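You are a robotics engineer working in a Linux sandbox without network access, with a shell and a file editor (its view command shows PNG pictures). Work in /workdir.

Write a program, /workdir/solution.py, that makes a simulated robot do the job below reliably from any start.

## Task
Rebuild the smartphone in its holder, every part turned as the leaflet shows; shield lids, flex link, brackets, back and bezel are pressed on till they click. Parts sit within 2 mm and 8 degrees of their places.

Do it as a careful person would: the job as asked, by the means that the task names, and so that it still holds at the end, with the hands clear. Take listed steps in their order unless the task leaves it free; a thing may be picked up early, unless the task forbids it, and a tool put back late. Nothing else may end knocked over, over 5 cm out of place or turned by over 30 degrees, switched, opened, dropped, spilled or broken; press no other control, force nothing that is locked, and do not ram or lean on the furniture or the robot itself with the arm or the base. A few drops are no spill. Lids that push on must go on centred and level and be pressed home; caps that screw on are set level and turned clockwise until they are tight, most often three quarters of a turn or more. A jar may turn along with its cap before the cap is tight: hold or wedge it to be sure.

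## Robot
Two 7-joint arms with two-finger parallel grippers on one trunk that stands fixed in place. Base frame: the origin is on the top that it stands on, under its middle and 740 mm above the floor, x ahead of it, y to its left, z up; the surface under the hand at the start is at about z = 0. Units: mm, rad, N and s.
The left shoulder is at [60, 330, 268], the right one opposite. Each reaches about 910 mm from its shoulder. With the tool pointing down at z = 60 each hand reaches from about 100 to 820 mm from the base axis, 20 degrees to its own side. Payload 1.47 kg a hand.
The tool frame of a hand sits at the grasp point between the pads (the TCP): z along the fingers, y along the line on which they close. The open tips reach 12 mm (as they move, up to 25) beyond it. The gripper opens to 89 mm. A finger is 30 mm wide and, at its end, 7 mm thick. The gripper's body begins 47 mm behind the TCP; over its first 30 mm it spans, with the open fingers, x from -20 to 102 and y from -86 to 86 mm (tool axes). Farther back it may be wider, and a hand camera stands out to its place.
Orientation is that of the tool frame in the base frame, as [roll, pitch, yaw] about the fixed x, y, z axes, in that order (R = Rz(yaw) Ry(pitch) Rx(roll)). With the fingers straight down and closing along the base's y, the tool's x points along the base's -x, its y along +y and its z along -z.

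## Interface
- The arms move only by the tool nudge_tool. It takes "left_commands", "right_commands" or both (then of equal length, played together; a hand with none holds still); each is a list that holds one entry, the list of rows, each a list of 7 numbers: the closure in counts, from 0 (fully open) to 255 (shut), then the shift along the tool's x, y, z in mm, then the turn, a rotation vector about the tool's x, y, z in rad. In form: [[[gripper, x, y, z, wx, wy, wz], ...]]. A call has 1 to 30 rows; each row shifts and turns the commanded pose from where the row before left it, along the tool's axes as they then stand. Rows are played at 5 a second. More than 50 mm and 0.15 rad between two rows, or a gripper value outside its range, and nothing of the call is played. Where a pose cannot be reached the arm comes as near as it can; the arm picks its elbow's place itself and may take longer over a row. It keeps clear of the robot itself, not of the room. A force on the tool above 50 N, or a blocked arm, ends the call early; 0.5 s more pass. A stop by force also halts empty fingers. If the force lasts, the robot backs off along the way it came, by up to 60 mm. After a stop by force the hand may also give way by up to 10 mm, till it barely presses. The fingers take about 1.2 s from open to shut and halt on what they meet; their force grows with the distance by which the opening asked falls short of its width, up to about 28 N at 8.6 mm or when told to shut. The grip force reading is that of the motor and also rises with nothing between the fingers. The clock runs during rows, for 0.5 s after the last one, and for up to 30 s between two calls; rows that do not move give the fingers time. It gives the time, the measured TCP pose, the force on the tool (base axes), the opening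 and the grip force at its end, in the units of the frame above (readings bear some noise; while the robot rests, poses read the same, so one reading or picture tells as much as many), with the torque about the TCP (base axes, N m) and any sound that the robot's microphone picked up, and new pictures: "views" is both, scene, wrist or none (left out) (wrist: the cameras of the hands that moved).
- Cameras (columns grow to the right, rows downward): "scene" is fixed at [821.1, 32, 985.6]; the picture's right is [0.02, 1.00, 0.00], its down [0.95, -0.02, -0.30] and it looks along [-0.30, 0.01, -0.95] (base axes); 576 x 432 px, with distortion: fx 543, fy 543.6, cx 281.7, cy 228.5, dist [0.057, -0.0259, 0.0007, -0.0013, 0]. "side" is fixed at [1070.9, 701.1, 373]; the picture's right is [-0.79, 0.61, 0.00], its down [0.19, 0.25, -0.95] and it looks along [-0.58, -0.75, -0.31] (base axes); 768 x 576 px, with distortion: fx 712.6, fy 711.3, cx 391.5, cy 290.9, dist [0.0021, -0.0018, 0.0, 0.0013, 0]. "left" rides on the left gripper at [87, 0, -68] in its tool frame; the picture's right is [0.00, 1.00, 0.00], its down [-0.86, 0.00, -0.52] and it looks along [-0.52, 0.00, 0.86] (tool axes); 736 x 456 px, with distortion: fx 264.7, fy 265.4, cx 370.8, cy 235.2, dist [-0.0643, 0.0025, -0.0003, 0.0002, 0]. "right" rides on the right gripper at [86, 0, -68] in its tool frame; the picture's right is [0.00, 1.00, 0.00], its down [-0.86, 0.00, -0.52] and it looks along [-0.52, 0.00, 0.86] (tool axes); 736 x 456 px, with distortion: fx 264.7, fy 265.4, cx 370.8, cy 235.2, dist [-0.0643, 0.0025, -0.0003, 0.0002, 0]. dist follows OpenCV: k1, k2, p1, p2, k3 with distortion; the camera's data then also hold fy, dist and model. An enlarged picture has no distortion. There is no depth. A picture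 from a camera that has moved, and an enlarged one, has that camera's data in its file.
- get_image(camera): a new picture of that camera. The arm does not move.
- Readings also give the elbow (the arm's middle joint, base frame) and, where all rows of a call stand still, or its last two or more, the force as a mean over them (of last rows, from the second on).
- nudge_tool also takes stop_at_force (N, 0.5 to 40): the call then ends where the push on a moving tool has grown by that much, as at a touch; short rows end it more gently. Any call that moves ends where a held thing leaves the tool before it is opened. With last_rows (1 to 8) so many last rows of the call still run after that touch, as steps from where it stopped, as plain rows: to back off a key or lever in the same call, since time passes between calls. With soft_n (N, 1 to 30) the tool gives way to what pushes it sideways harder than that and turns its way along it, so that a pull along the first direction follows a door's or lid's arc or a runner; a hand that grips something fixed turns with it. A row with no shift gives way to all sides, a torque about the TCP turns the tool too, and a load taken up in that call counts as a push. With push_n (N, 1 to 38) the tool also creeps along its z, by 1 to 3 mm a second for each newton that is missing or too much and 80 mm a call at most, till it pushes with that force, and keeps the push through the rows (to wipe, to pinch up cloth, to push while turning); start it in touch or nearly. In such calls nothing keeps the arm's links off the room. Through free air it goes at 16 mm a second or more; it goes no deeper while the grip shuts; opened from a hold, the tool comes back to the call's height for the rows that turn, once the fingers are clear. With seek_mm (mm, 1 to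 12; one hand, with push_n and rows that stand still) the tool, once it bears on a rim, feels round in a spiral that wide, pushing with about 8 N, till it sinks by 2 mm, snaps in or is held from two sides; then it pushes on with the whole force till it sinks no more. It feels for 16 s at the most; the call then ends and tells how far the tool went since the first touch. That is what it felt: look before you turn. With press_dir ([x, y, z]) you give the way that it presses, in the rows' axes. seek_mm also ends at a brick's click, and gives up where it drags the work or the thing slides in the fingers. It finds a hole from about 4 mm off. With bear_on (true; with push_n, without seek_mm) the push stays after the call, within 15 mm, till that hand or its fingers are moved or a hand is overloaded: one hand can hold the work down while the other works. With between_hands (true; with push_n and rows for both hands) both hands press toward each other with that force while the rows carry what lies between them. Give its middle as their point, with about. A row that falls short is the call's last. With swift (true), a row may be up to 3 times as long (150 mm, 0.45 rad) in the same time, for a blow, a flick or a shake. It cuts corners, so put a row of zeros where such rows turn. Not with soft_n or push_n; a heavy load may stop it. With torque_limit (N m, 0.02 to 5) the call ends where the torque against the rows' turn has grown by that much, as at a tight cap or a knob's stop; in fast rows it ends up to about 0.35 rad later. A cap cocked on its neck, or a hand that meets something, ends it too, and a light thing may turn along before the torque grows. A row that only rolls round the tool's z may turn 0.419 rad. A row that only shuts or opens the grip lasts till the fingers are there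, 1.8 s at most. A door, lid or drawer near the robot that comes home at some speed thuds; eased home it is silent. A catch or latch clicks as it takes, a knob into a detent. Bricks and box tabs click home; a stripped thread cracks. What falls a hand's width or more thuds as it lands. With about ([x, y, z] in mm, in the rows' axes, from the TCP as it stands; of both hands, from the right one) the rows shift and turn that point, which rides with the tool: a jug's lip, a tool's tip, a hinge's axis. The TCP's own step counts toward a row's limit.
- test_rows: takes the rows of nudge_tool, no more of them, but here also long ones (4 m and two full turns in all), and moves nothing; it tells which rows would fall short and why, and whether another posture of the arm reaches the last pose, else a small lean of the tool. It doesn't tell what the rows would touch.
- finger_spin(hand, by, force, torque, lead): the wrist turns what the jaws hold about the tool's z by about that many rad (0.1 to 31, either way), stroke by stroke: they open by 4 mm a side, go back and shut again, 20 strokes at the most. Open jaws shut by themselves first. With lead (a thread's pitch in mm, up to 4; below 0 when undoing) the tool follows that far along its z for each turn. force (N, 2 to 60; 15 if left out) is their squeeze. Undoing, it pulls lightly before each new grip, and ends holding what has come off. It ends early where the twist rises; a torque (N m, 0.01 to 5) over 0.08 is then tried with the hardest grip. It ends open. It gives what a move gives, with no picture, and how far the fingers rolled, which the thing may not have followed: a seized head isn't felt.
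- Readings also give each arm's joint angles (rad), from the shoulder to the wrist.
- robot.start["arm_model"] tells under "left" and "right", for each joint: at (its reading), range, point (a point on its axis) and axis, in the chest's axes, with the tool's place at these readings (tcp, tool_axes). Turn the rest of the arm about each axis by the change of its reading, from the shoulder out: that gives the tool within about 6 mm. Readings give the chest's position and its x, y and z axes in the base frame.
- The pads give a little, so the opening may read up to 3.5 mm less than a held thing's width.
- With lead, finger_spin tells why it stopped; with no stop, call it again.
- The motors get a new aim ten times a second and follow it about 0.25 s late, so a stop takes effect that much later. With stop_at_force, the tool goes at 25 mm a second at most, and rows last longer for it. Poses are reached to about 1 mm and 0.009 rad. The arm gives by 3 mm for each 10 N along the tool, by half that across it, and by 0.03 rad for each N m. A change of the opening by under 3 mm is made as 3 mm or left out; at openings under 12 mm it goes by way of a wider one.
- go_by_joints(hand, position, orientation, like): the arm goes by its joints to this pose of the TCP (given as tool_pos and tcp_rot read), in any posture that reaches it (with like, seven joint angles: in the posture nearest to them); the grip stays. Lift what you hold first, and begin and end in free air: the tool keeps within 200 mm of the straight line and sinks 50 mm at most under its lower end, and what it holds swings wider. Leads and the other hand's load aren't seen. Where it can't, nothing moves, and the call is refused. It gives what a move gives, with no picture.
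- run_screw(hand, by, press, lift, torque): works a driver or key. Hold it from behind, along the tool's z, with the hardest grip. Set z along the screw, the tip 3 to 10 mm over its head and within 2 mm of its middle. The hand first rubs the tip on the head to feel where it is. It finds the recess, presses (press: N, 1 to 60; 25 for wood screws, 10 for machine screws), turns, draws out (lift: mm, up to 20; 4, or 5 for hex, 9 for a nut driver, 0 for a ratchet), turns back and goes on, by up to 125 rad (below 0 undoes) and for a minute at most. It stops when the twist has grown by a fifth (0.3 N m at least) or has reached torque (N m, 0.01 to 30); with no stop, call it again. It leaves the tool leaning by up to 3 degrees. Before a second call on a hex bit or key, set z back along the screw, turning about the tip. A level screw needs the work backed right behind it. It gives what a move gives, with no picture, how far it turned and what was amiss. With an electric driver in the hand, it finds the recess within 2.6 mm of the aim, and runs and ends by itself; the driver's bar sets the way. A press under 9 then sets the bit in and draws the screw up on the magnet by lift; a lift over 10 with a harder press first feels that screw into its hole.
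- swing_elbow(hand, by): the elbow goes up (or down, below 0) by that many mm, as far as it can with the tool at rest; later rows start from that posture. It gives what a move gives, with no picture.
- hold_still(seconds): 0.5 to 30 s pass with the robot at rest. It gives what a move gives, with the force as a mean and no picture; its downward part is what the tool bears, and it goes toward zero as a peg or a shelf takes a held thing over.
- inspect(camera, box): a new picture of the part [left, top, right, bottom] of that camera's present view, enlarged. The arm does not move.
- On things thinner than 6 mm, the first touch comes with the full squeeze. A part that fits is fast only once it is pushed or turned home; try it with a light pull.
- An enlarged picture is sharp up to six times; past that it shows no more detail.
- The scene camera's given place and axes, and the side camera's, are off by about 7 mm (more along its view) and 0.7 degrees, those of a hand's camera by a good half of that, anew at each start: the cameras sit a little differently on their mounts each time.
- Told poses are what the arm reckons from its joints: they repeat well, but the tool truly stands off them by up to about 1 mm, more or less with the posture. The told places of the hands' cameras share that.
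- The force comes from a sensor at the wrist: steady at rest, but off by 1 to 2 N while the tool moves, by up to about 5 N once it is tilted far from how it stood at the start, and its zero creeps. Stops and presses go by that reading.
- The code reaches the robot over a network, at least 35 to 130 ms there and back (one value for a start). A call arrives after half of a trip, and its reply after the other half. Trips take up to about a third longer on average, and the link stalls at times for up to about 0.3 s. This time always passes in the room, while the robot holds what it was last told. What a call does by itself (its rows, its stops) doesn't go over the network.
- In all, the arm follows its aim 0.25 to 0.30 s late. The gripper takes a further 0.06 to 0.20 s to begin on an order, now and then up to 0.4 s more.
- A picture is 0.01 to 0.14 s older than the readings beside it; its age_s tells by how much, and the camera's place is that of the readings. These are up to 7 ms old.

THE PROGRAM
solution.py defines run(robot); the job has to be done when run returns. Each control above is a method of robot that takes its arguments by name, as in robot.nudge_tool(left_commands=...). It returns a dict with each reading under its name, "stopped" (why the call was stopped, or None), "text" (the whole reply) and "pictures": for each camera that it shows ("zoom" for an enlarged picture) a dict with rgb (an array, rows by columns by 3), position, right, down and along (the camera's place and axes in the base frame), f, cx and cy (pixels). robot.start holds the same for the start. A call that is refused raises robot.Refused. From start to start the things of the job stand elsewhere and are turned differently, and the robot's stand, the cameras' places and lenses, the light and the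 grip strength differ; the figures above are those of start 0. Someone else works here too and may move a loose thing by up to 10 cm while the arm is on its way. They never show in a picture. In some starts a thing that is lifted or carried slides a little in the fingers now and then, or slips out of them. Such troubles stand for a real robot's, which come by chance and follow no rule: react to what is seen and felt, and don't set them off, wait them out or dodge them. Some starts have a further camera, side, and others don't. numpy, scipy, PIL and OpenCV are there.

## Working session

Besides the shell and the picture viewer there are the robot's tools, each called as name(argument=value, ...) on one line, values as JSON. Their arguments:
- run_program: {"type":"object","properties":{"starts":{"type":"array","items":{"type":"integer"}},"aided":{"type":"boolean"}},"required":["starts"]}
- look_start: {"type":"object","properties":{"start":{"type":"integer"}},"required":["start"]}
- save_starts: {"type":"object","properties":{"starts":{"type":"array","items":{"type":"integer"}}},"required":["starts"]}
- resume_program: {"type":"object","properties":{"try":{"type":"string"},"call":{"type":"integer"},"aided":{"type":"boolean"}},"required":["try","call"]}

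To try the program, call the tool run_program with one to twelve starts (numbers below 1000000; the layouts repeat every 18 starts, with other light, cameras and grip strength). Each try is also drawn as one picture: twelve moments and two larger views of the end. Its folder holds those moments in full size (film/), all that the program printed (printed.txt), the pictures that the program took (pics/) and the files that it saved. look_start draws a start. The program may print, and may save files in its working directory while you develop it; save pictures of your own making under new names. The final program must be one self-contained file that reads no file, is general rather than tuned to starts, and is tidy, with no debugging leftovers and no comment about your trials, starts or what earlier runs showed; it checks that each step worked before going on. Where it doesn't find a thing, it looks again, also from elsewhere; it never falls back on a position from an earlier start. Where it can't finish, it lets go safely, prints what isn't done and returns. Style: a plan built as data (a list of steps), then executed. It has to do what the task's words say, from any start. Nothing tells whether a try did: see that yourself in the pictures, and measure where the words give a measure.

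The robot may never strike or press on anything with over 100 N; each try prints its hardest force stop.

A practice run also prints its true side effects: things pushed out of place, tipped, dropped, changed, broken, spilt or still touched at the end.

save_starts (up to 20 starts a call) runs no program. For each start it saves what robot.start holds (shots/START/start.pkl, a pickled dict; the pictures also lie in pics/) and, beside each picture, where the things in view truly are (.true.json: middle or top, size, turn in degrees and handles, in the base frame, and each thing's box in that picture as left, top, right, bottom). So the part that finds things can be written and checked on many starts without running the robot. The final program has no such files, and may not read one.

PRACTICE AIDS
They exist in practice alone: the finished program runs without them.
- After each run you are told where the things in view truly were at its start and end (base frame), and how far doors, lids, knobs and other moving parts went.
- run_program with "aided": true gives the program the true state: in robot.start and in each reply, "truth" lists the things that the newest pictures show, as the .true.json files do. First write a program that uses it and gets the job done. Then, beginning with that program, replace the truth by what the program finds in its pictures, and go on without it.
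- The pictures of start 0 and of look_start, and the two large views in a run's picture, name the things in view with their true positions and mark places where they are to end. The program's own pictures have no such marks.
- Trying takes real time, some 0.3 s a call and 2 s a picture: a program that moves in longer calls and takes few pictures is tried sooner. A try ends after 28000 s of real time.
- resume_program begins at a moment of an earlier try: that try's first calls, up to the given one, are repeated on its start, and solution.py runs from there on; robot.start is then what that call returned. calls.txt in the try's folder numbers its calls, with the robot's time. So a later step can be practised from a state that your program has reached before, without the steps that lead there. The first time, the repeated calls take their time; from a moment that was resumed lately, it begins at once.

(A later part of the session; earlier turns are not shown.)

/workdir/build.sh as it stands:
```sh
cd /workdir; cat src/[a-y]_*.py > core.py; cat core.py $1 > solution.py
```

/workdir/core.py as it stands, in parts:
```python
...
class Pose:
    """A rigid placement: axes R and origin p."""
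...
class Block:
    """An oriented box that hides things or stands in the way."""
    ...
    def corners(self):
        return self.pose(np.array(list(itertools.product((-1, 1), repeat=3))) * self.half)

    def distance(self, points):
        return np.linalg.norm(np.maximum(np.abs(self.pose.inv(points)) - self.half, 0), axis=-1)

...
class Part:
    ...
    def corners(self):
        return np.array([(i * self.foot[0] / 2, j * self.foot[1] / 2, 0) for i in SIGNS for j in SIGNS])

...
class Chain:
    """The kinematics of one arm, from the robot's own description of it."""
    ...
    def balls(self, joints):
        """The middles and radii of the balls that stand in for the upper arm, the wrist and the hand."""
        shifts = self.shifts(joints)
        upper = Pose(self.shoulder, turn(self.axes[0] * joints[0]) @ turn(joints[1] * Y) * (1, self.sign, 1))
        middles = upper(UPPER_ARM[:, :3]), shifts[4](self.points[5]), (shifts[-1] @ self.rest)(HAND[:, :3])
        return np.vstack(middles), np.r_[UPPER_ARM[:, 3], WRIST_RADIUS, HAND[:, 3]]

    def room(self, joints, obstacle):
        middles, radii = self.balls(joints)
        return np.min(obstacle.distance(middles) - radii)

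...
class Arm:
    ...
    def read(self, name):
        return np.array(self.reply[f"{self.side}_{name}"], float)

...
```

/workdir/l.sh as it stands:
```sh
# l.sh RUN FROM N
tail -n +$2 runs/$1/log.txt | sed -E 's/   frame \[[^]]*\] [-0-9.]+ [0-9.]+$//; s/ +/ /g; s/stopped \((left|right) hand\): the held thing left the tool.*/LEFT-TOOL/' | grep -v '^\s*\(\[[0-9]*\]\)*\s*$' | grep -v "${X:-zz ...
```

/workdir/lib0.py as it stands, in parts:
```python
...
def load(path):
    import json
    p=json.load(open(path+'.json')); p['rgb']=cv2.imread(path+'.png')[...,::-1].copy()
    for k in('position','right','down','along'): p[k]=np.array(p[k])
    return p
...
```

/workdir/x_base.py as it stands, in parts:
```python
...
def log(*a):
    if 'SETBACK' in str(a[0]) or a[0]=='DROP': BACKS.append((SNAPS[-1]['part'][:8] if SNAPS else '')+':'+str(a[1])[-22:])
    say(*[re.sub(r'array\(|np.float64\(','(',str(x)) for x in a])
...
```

```bash
cd /workdir && sh l.sh 039_start17 650 22; echo ---; sh l.sh 039_start3 668 44; echo ---;  sh l.sh 039_start13 42 16
```

```text
[281] refit [ 0.12 0.14 -0. ] 1.0
 shut 19.9 18.2 [0.2 0.1 0.2]
 held [-0.03 -0.09 -0. ] [ 0.19 -0.1 0.12] 0.96 19.9
[282]DROP large shield lid 0.77 [ 9.17 50.61 22.06]
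SETBACK dropped for practice
== large shield lid 1629.5
[283] truth [570.0, -3.0, 6.0] tilt 0 yaw 51.0
comb [570.7 66.09 4.73] [(([570., -4., 3.]), 171, 1.0, 0.0), (([570., -3., 4.]), 11, 0.95, (0.0)), (([570., -3., 3.]), 0, 0.84, (0.0)), (([570., -4., 3.]), 7, 0.81, (0.0)), (([570., -3., 3.]), 0, 0.81
[284][285][286] close large shield lid [569.58 -3.57 3.34] [('large shi', ([570.5 , -2.49, 6.55]), 0, (0.82), (0.0))]
 choose right costs [0.04, -0.56] 2.53 w 20 tool [ -0. -10.5 24.85] [127.3 127.3 0. ] seat True lift 2.2 -inf tips False
[287][288] refit [-2.21 1.21 -0. ] 0.79
 touch True -2.02 [ 0.1 -0.2 3. ]
 depth error -0.16
[289] refit [-0.02 0.02 -0. ] 0.82
 shut 18.5 0.0 [0.7 0.5 2. ]
SETBACK the fingers lost it
== large shield lid 1702.4
[290][291][292] close large shield lid [570.5 -2.49 6.55] [('large shi', ([569.37, -1.82, 3.73]), 0, (0.79), (0.05))]
 choose right costs [1.52, 3.24] 0.04 w 13 tool [-2.99 -0.01 24.81] [-180. 0. 0.] seat False lift 0.0 0.0 tips False
[293][294] refit [-0.22 -0.5 0. ] 1.0
 touch True 0.86 [-0.1 -0.5 2.8]
 depth error -1.01
---
 held [-0.18 0.01 -0. ] [0.03 0.28 0.1 ] 0.97 10.9
[249]DROP flex link 0.82 [-29.04 -15.62 22.23]
SETBACK dropped for practice
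== flex link 1396.7
[250] truth [457.0, 84.0, 17.0] tilt 0 yaw 93.0
comb [456.33 60.92 4.21] [(([458., 81., 32.]), 14, 0.8, (0.0)), (([457., 84., 19.]), 22, 0.77, (0.0)), (([457., 87., 6.]), 18, 0.73, (0.0)), (([457., 84., 18.]), 13, 0.73, (0.0)), (([457., 84., 18.]),
[251][252][253] close flex link [458.27 81.42 31.65] [('flex link', ([457.05, 84.03, 17.87]), 0, (0.83), (0.0))]
 choose left costs [0.46, -2.71] 3.63 w 11 tool [ -0. -48.75 24.55] [ 127.3 -127.3 -0. ] seat True lift 3.3 -inf tips False
[254][255] refit [-0.45 -0.36 -0. ] 0.94
 depth error -0.72
[256] refit [0.35 0.03 0. ] 0.97
 TEXT 1434.0 stopped in row 1 (left hand): the held thing left the tool; the commanded pose is now the measured one
 shut 9.6 0.1 [-1. -0.4 0.9]
SETBACK the fingers lost it
== flex link 1438.6
 posture off [ 0.44 -0.05 -0.04 2.4 -0. 0.79 -0.95] [ 0.7 -0.06 -0.3 2.4 -0.02 0.8 -0.93]
[257] truth [457.0, 80.0, 17.0] tilt 0 yaw 94.0
[258][259] close flex link [457.05 84.03 17.87] [('flex link', ([457.43, 80.63, 18.16]), 1, (0.85), (0.05))]
 choose left costs [16.11, 5.69, 13.92] SHOVE [506.91 88.91 41.51] [122.4 132. 0. ] [490.95 87.7 41.51]
[260] shoved [-12.01 -0.71 -0.18] -0.36 stopped in row 8 (left hand): the force on the tool changed by as much as was asked; the commanded pose now lies on the row's line, as far along as the tool got
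== flex link 1467.6
[261] truth [446.0, 79.0, 17.0] tilt 0 yaw 94.0
[262] close flex link [447.82 79.9 18.16] [('flex link', ([446.67, 79.78, 18.02]), 0, (0.91), (0.0))]
 choose left costs [15.6, 4.87, 11.9] SHOVE [496.11 88.22 41.75] [122.1 132.2 0. ] [480.16 86.96 41.75]
[263] shoved [-4.31 -0.52 -0.49] 0.1 stopped in row 4 (left hand): the force on the tool changed by as much as was asked; the commanded pose now lies on the row's line, as far along as the tool got
== flex link 1491.8
[264] truth [443.0, 79.0, 17.0] tilt 0 yaw 95.0
[265] close flex link [443.2 79.5 18.02] [('flex link', ([443.87, 78.73, 18.07]), 0, (0.88), (0.0))]
 choose left costs [14.95, 5.6, 11.9] SHOVE [493.24 87.56 41.71] [121.6 132.7 0. ] [477.3 86.17 41.71]
[266] shoved [-7.34 -0.36 -0.66] -0.46 stopped in row 6 (left hand): the force on the tool changed by as much as was asked; the commanded pose now lies on the row's line, as far along as the tool got
== flex link 1515.8
[267] truth [436.0, 77.0, 17.0] tilt 0 yaw 95.0
[268] close flex link [438.01 78.22 18.07] [('flex link', ([436.07, 77.82, 17.66]), 0, (0.89), (0.0))]
 choose left costs [27.76, 6.03, 23.88] SHOVE [485.36 87.07 41.34] [121. 133.2 0. ] [469.43 85.54 41.34]
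[269] shoved [-15.16 -1.47 -0.63] -0.39 None
== flex link 1542.0
[270] truth [422.0, 76.0, 17.0] tilt 0 yaw 95.0
[271] close flex link [423.32 76.59 17.66] [('flex link', ([422.73, 76.6 , 17.86]), 0, (0.83), (0.0))]
 choose left costs [0.39, -2.82] 3.54 w 11 tool [ -0. -47.25 24.55] [ 127.3 -127.3 -0. ] seat True lift 3.3 -inf tips False
[272][273] refit [-0.8 0. 0. ] 0.97
 depth error -0.4
[274] refit [ 0.07 -0.08 0. ] 0.92
 shut 11.2 18.5 [ 0.5 -0.7 2.3]
 held [-0.47 0.35 -0.01] [-0.06 -0.4 0.56] 0.96 11.2
---
[48]DROP earpiece 0.28 [-176.42 116.78 20.94]
SETBACK dropped for practice
== earpiece 250.0
[49] truth [364.0, -204.0, 7.0] tilt 0 yaw -1.0
comb [ 368.02 -176.75 4.16] [(([ 362., -205., 3.]), 12, 0.92, (0.0)), (([ 362., -205., 4.]), 14, 0.92, (0.0)), (([ 363., -205., 5.]), 11, 0.85, (0.0)), (([ 363., -204., 5.]), 12, 0.78, (0.0)), (([ 363
[50][51][52] close earpiece [ 362.29 -205.07 3.45] [('earpiece', ([ 363.43, -204.13, 6.96]), 1, (0.77), (0.0))]
 choose right costs [0.0, -1.0] 2.8 w 12 tool [ 0. 0. 26.38] [ 127.3 -127.3 -0. ] seat True lift 2.8 -inf tips False
[53][54] refit [ 0.02 -0.27 0. ] 0.94
 touch True 1.12 [1.6 0.4 2.7]
 depth error -0.4
[55] refit [ 0.22 -0.97 0. ] 0.81
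 shut 10.5 0.2 [-0.9 -0.2 3.6]
SETBACK the fingers lost it
== earpiece 291.5
[56][57][58] close earpiece [ 363.43 -204.13 6.96] [('earpiece', ([ 363.78, -203.93, 6.82]), 1, (0.76), (0.05))]
 choose right costs [1.04, -0.01] 2.83 w 9 tool [-3. 0. 26.28] [180. -0. 0.] seat True lift 2.8 -inf tips False
```

```bash
cd /workdir && for f in runs/03[79]_*/log.txt; do grep -n -B3 "passed its limit" $f | grep -v "stops so far" | sed -E 's/ +/ /g; s/\(the readings.*//' | cut -c1-150 | sed "s|^|${f:5:11} |"; done | head -50; grep -n "285.9\|28[3-6]\.[0-9]" runs/039_start4/calls.txt | head -12 | cut -c1-250
```

```text
037_start52 550- steer 0.61 0.1 [-0. 0. -1.] [-2. -3. 0.]
037_start52 551- steer 0.25 0.05 [-0. -1. -0.] [4. 1. 0.]
037_start52 553: TEXT 2278.9 stopped in row 3 (left hand): the force on the tool passed its limit at 60 N 
039_start15 1870-[2805] close silver bracket [282.67 -32.26 8.43] [('silver br', ([282.25, -47.26, 9.68]), 80, (0.34), 0.0)]
039_start15 1871-[2806] jump cost 16.9 [([ 1.85, -0.61, -1.17, 2.54, -0.34, 1.09, -2.32]), ([ 0.32, -0.79, 0.6 , 2.81, 0.36, 1.09, -2.67]), ([ 0.32, -0.43, 0.6 , 
039_start15 1873: TEXT 12816.7 stopped (right hand): the force on the tool passed its limit at 60 N 
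039_start15 1874:SETBACK the right arm was stopped: stopped (right hand): the force on the tool passed its limit at 60 N 
039_start15 --
039_start15 1898-[2866][2867][2868] close silver bracket [ 565.12 -153.2 15.88] [('silver br', ([ 575.62, -151.31, 11.49]), 0, (0.27), (0.0))]
039_start15 1899-[2869]survey 330 62 [('back', ([455., 420.]), 0.89), ('bezel', ([596., 430.]), 0.85)]
039_start15 1900-[2875] jump cost 20.9 [([ 2.02, -0.89, -1.2 , 2.74, -0.96, 1.08, -1.68])] [ 251.39 -102.35 98.58]
039_start15 1901: TEXT 13190.6 stopped (right hand): the force on the tool passed its limit at 50 N 
039_start15 1902:SETBACK the right arm was stopped: stopped (right hand): the force on the tool passed its limit at 50 N 
039_start4/ 86- frame [-0.05 0.19 -0.03] 0.04 0.99
039_start4/ 87- seen [ 0.24 -0.05 2.5 ] 0.27
039_start4/ 89: TEXT 285.9 stopped in row 1 (right hand): the force on the tool passed its limit at 50 N 
039_start4/ --
039_start4/ 907- frame [0.29 0.12 0.04] -0.01 0.87
039_start4/ 908- on frame [-40.32 -20.9 5.27] [163.4 -74.5 2.5] 0.99
039_start4/ 909- choose left costs [25.67, 23.12] SHOVE [503.21 90.77 55.25] [ 63.1 -168.6 -0. ] [513.72 78.7 55.25]
039_start4/ 910:[1025] TEXT 5923.2 stopped in row 3 (left hand): the force on the tool passed its limit at 50 N 
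039_start4/ 911: shoved [-0.01 -0.87 0.07] -0.6 stopped in row 3 (left hand): the force on the tool passed its limit at 50 N 
039_start4/ --
039_start4/ 920- frame [ 0.14 -0.06 0.04] -0.03 0.88
039_start4/ 921- on frame [-40.21 -20.94 5.3 ] [163.7 -74.3 0.1] 0.99
039_start4/ 922- choose left costs [25.76, 23.91] SHOVE [503.01 90.59 55.25] [ 63.4 -168.4 -0. ] [513.56 78.57 55.25]
039_start4/ 923:[1033] TEXT 5996.6 stopped in row 3 (left hand): the force on the tool passed its limit at 50 N 
039_start4/ 924: shoved [ 1.09 -0.69 -0.43] -0.28 stopped in row 3 (left hand): the force on the tool passed its limit at 50 N 
039_start4/ --
039_start4/ 973- frame [ 0.02 -0.22 0.09] 0.19 0.95
039_start4/ 974- on frame [-40.15 -21.1 5.13] [164.2 -73. 2.1] 0.94
039_start4/ 975- choose left costs [30.55, 30.0] SHOVE [503.65 89.71 55.25] [ 64.3 -168.1 -0. ] [514.34 77.8 55.25]
039_start4/ 976:[1059] TEXT 6184.0 stopped in row 3 (left hand): the force on the tool passed its limit at 50 N 
039_start4/ 977: shoved [ 2.25 -2.31 0.87] 1.22 stopped in row 3 (left hand): the force on the tool passed its limit at 50 N 
191:191 283.4 s nudge_tool
192:192 283.5 s inspect
193:193 284.7 s nudge_tool
194:194 284.8 s inspect
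195:195 285.9 s nudge_tool
908:908 1284.1 s go_by_joints
909:909 1285.3 s nudge_tool
910:910 1286.9 s nudge_tool
1367:1367 2283.1 s go_by_joints
1368:1368 2285.1 s nudge_tool
1369:1369 2285.2 s inspect
1832:1832 3283.2 s go_by_joints
```

```bash
cd /workdir && grep -h "leant" runs/03[79]_*/log.txt | sed -E 's/.*the (left|right) //; s/, up to.*//' | sort | uniq -c; grep -c leant runs/03[79]_*/log.txt | grep -v ":0"; grep -n -B2 "leant" runs/039_start15/log.txt | sed -E 's/ +/ /g' | cut -c1-170 | awk 'NR>14' | head -24; grep -h "leaflet" runs/039_start15/log.txt
```

```text
     26 upper arm leant on something
runs/037_start47/log.txt:1
runs/039_start15/log.txt:25
--
913-[681]survey 550 63 []
914-[687][688][689] close silver bracket [467.14 456.07 16.32] [('silver br', ([467.05, 455.93, 17.5 ]), 0, (0.3), (0.0))]
915: TEXT 3555.4 the left upper arm leant on something, up to 11 N
916: TEXT 3556.7 the left upper arm leant on something, up to 15 N
917:[690] TEXT 3558.4 the left upper arm leant on something, up to 33 N
--
968-[784][785][786] close silver bracket [505.59 109.53 35.22] [('silver br', ([500.28, 71.62, 35.62]), 0, (0.14), (0.0))]
969-[787][788][789] close silver bracket [657.93 -36. 16.16] [('silver br', ([665.24, -18.19, 3.01]), 19, (0.27), (0.0))]
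970:[790] TEXT 4042.9 the left upper arm leant on something, up to 9 N
971:[791] TEXT 4046.6 the left upper arm leant on something, up to 24 N
972: TEXT 4047.8 the left upper arm leant on something, up to 9 N
973-[792] close silver bracket [658.37 5.3 15.69] [('silver br', ([640.38, -7.49, 19.69]), 0, (0.08), (0.0))]
974: TEXT 4054.5 the left upper arm leant on something, up to 20 N
--
1273-[1625][1626][1627] close silver bracket [435.52 159.29 16.04] [('silver br', ([417.45, 161.98, 1.89]), 0, (0.3), (0.0))]
1274-[1628][1629][1630] close silver bracket [465.04 182.13 15.55] [('silver br', ([464.74, 190.99, 7.17]), 0, (0.16), (0.0))]
1275:[1631] TEXT 7765.2 the left upper arm leant on something, up to 16 N
1276: TEXT 7766.4 the left upper arm leant on something, up to 5 N
1277:[1632] TEXT 7768.8 the left upper arm leant on something, up to 18 N
1278: TEXT 7770.0 the left upper arm leant on something, up to 8 N
1279-[1633] close silver bracket [658.49 5.68 15.75] [('silver br', ([664.98, 23.3 , 2.24]), 19, (0.29), (0.0))]
1280: TEXT 7774.5 the left upper arm leant on something, up to 13 N
--
leaflet [224.53   9.39 139.41] [43.6 49.6 88.5] 0.99
```

```bash
cd /workdir && cat > tmp/t_lean.py <<'EOF'
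import pickle,numpy as np
from core import *
np.set_printoptions(precision=2,suppress=True,linewidth=200)
st=pickle.load(open('shots/15/start.pkl','rb')); ch=Chain(st,'left')
N=pickle.load(open('runs/039_start15/snaps.pkl','rb'))[0]
leaf=Block(Pose(*N['leaf'][0]),np.array(N['leaf'][1])); print(leaf.corners())
q=np.array([-0.12,1.01,0.03,1.44,1.11,1.49,-2.48]); m,r=ch.balls(q); print(leaf.distance(m)-r); print(m[:16])
EOF
python tmp/t_lean.py; grep -n -B6 -A2 leant runs/037_start47/log.txt | cut -c1-200; sed -n 55,60p runs/039_start15/log.txt | cut -c1-200;  grep -c "jump cost" runs/039*/log.txt; grep -h "jump cost" runs/03[79]*/log.txt | sed -E 's/.*jump cost ([0-9.]+) .*\] *(\[[^]]*\])$/\1 \2/' | sort -n -r | awk 'NR%12==1' | head -30
```

```text
[[ 326.12 -187.53    1.25]
 [ 332.91 -186.61    5.39]
 [ 170.76 -210.98  260.91]
 [ 177.55 -210.06  265.05]
 [ 268.07  228.43    4.08]
 [ 274.85  229.35    8.22]
 [ 112.71  204.98  263.74]
 [ 119.49  205.9   267.88]]
[ 25.42  20.81  21.55  28.33  40.58  56.7   75.39  91.66 103.96 119.01 136.15 154.88 174.8  195.64 217.18 239.26 337.77 352.24 324.18 296.14 361.53 334.73 308.16 342.79 305.58 337.94 364.99]
[[ 65.52 285.5  267.9 ]
 [ 86.54 288.03 281.2 ]
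 [107.56 290.57 294.49]
 [128.57 293.1  307.79]
 [149.59 295.64 321.09]
 [170.61 298.17 334.38]
 [191.63 300.71 347.68]
 [144.21 340.31 321.09]
 [165.22 342.85 334.38]
 [186.24 345.38 347.68]
 [207.26 347.92 360.98]
 [228.28 350.45 374.27]
 [249.3  352.99 387.57]
 [270.32 355.52 400.87]
 [291.34 358.05 414.16]
 [312.35 360.59 427.46]]
623- choose left cost 0.5 0.41 w 33 tool [ -0.09 -10.23 -21.26] [ -0.6  -0.3 -90. ] seat False lift 0.0 0.0 pitch 1.25
624-[246][247]  refit [ 0.04  0.03 -0.  ] 1.0
625-  touch True 0.18 [-0.8  0.9  1.7]
626-  depth error 0.43
627-  shut 32.8 18.6 [-0.3  0.9 -1. ]
628- aside 0.8 [550.27 510.62  28.92] [101.2 -67.8  73. ]
629:      TEXT 1429.6 the left upper arm leant on something, up to 5 N
630-  down True [ 0.03  0.08 -0.52] [-1.5 -0.6  3.2] [-1.22  1.01  0.56  1.67  0.69  1.24 -2.4 ]
631-== bezel 1439.4
      TEXT 356.6 the left upper arm leant on something, up to 12 N
      TEXT 358.2 the left upper arm leant on something, up to 8 N
      TEXT 359.4 the left upper arm leant on something, up to 7 N
  down True [-0.09 -0.14  2.81] [-0.5  0.1  3. ] [-0.12  1.01  0.03  1.44  1.11  1.49 -2.48]
      TEXT 360.7 the left upper arm leant on something, up to 15 N
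      TEXT 362.4 the left upper arm leant on something, up to 19 N
runs/039_start0/log.txt:0
runs/039_start10/log.txt:0
runs/039_start13/log.txt:0
runs/039_start14/log.txt:0
runs/039_start15/log.txt:7
runs/039_start16/log.txt:0
runs/039_start17/log.txt:1
runs/039_start3/log.txt:4
runs/039_start4/log.txt:0
runs/039_start5/log.txt:0
runs/039_start6/log.txt:0
runs/039_start7/log.txt:0
33.3 [ 263.48 -103.83   98.58]
1.8 [360. 480. 360.]
```

```bash
cd /workdir && cat > tmp/t_lean.py <<'EOF'
import pickle,numpy as np,glob,re
from core import *
np.set_printoptions(precision=2,suppress=True,linewidth=200)
st=pickle.load(open('shots/15/start.pkl','rb')); CH={s:Chain(st,s) for s in('left','right')}
for r in sorted(glob.glob('runs/03[79]_*')):
    N=pickle.load(open(r+'/snaps.pkl','rb'))[0]
    leaf=Block(Pose(*N['leaf'][0]),np.array(N['leaf'][1])); L=open(r+'/log.txt').read().split('\n')
    for i,l in enumerate(L):
        if l.startswith('  down ') and l.count('[')==3:
            q=np.array(l.split('[')[-1].strip('] ').split(),float)
            side=[x for x in L[:i] if 'choose' in x][-1].split('choose ')[1].split()[0]
            if q[1]>0.75: print(r[5:],side,q,round(CH[side].room(q,leaf),1),leaf.corners()[-1 if side=='left' else 3].round(),'LEANT' if 'leant' in L[i-1]+L[i+1] else '')
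EOF
python tmp/t_lean.py; cat x_lean.py | head -40; grep -i -h "lean" runs/027*/printed.txt | head -20 | cut -c1-200
```

```text
037_start41 left [-0.2   1.03  0.05  1.4   1.06  1.52 -2.47] 49.2 [151. 186. 268.] 
037_start41 left [-0.67  0.95  0.57  1.8   0.69  1.22 -2.45] 54.4 [151. 186. 268.] 
037_start43 right [ 0.55  0.91  0.03  1.25 -0.03  0.98 -1.46] 21.6 [ 125. -189.  268.] 
037_start43 left [-0.2   1.06  0.05  1.34  1.07  1.52 -2.44] 19.8 [172. 229. 266.] 
037_start43 left [-0.34  1.09  0.29  1.34  0.88  1.41 -2.37] 24.4 [172. 229. 266.] 
037_start44 left [-0.    1.07  0.05  1.33  1.07  1.52 -2.44] 70.7 [132. 151. 269.] 
037_start45 right [ 0.91  0.96 -0.02  1.55 -1.55  1.15  2.46] 35.9 [ 153. -217.  256.] 
037_start46 right [ 0.05  0.79  0.03  1.81  1.56  1.16 -2.57] 88.7 [ 163. -142.  272.] 
037_start46 right [ 0.03  0.79  0.05  1.82  1.55  1.15 -2.58] 89.4 [ 163. -142.  272.] 
037_start46 right [ 0.04  0.79  0.04  1.81  1.55  1.16 -2.58] 89.1 [ 163. -142.  272.] 
037_start47 left [-1.22  1.01  0.56  1.67  0.69  1.24 -2.4 ] 20.5 [139. 232. 265.] LEANT
037_start52 left [ 1.07  1.19 -0.58  1.33 -0.62  1.3   2.25] 12.7 [165. 490. 266.] 
037_start52 left [ 0.38  0.87 -0.51  1.86  1.82  1.49 -2.58] 14.8 [165. 490. 266.] 
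037_start52 left [ 0.39  0.87 -0.51  1.86  1.82  1.49 -2.57] 15.3 [165. 490. 266.] 
037_start52 left [ 0.38  0.86 -0.51  1.86  1.82  1.49 -2.57] 15.5 [165. 490. 266.] 
037_start52 left [ 1.1   1.2  -0.57  1.29 -0.63  1.31  2.24] 13.9 [165. 490. 266.] 
037_start52 left [ 1.13  1.17 -0.58  1.35 -0.63  1.29  2.26] 19.0 [165. 490. 266.] 
037_start52 left [ 0.48  0.88 -0.58  1.91 -1.28  0.85  2.59] 18.2 [165. 490. 266.] 
039_start10 right [-0.49  0.88 -0.    1.68  1.12  1.49 -2.6 ] 98.0 [ 164. -143.  268.] 
039_start10 right [ 0.45  0.98 -0.04  1.49 -1.06  1.51  2.51] 57.1 [ 164. -143.  268.] 
039_start14 left [ 0.39  0.77  0.01  1.51 -0.01  0.86  0.01] 51.2 [176. 198. 264.] 
039_start15 left [-0.12  1.01  0.03  1.44  1.11  1.49 -2.48] 20.8 [119. 206. 268.] LEANT
039_start17 right [ 0.15  0.92  0.05  1.61  1.05  1.49 -2.56] 64.5 [ 137. -157.  261.] 
039_start3 left [ 1.2   0.76 -0.8   2.41 -0.56  1.01  2.6 ] 26.2 [117. 251. 267.] 
039_start4 left [-0.66  1.03 -0.    1.41  1.14  1.52 -2.48] 24.2 [172. 240. 264.] 
def run(robot):
    J=Job(robot); L,R=J.arms; J.park(R); a=L; a.set_opening(20)
    a.go(upright(500,330,150,np.pi+1)); a.raise_elbow(); print(a.read('joint angles'))
    tgt=np.array([90,300,330.])
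    for eye,up in (((330,0,520),Z),((120,-60,560),X),((450,60,300),Z),((260,-60,330),Z)):
        z=unit(tgt-eye); x=unit(np.cross(z,up)); cam=Pose(eye,np.c_[x,np.cross(z,x),z])
        best=None
        for roll in (0,np.pi/2,-np.pi/2,np.pi):
            t=cam@Pose((0,0,0),turn(roll*Z))@R.camera.inv
            try: R.reply=robot.go_by_joints(hand='right',position=list(map(float,t.p)),orientation=list(map(float,Rotation.from_matrix(t.R).as_euler('xyz')))); R.aim=R.pose
            except robot.Refused as e: print('ref',str(e)[:80]); continue
            keep('s',R.look([tgt+(0,0,170),tgt-(0,0,130)],60),q=R.read('joint angles'),ql=np.array(R.reply['left_joint angles'])); break
    pickle.dump(LOG,open('log.pkl','wb'))
      TEXT the left forearm leant on something, up to 6 N
      TEXT the left upper arm leant on something, up to 29 N
```

View /workdir/runs/039_start15/film.png

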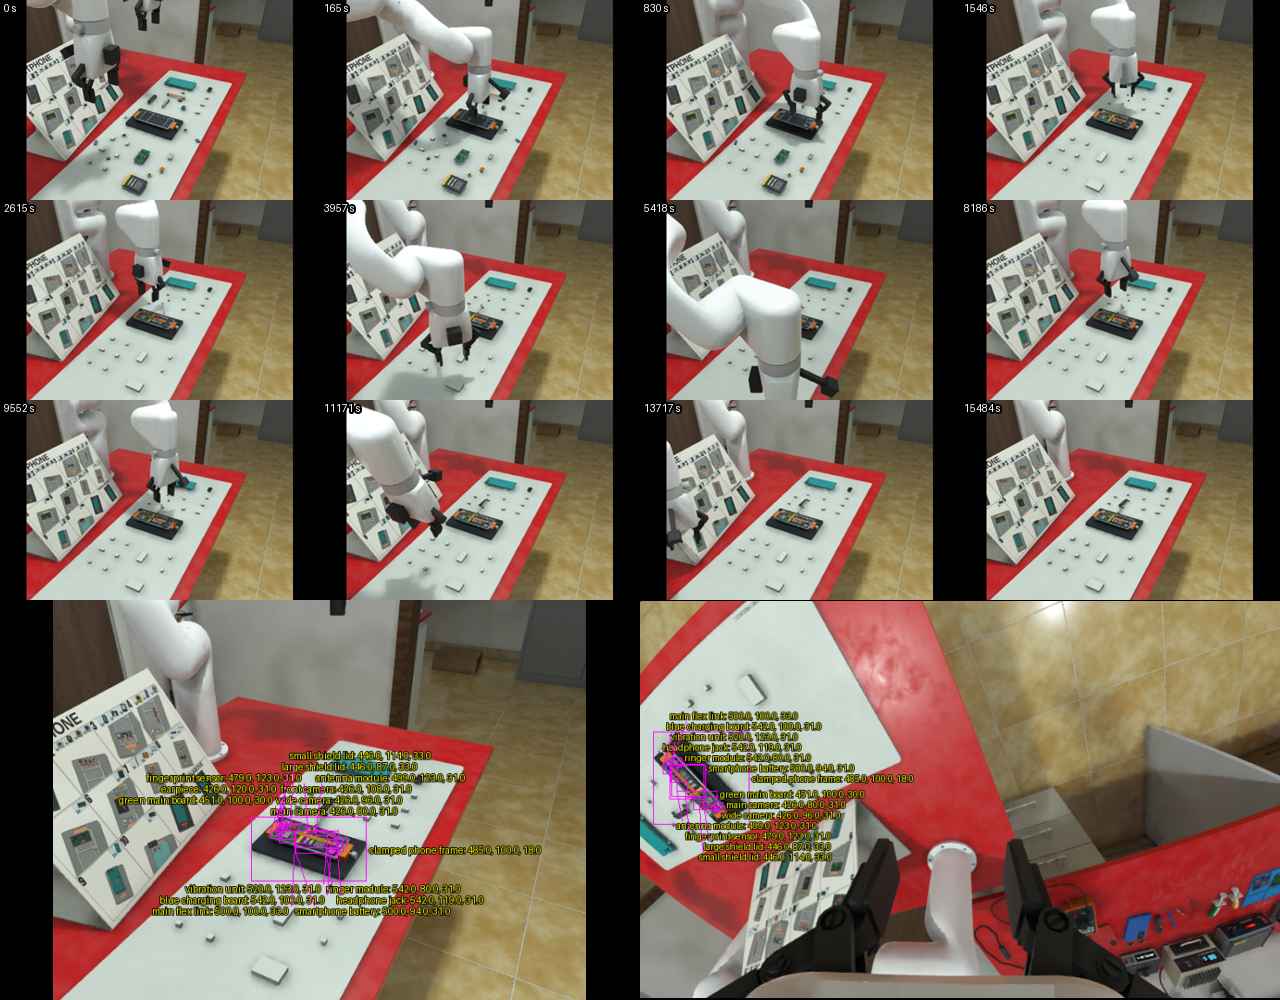

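```bash
cd /workdir; ls; wc -l src/*; cat b.sh
```

```text
b.sh
build.sh
chk.py
core.py
dev.py
dv.py
e1.py
ed.py
ep.sh
fit_cal.py
fit_frame.py
l.sh
lg.sh
lib0.py
lv.py
m_cal.py
m_leaf.py
m_parts.py
m_parts2.py
m_parts3.py
mkres.py
old
pics
runs
shots
solution.py
src
start0
sv.py
t1.py
t2.py
t_seat.py
tmp
x_all.py
x_base.py
x_cal.py
x_cap.py
x_cfg.py
x_drop.py
x_grip.py
x_ins.py
x_lean.py
x_lib.py
x_none.py
x_probe.py
x_rel.py
x_resume.py
x_sur.py
   169 src/a_geom.py
   261 src/b_model.py
   158 src/c_parts.py
    63 src/d_0kin.py
   267 src/d_arm.py
   211 src/e_sight.py
   166 src/f_grasp.py
   215 src/g_bench.py
   210 src/h_stock.py
   451 src/i_job.py
    70 src/j_plan.py
  2241 total
cd /workdir; cat x_base.py $* > tmp/x.py; sh build.sh tmp/x.py; python -c "import solution"
```

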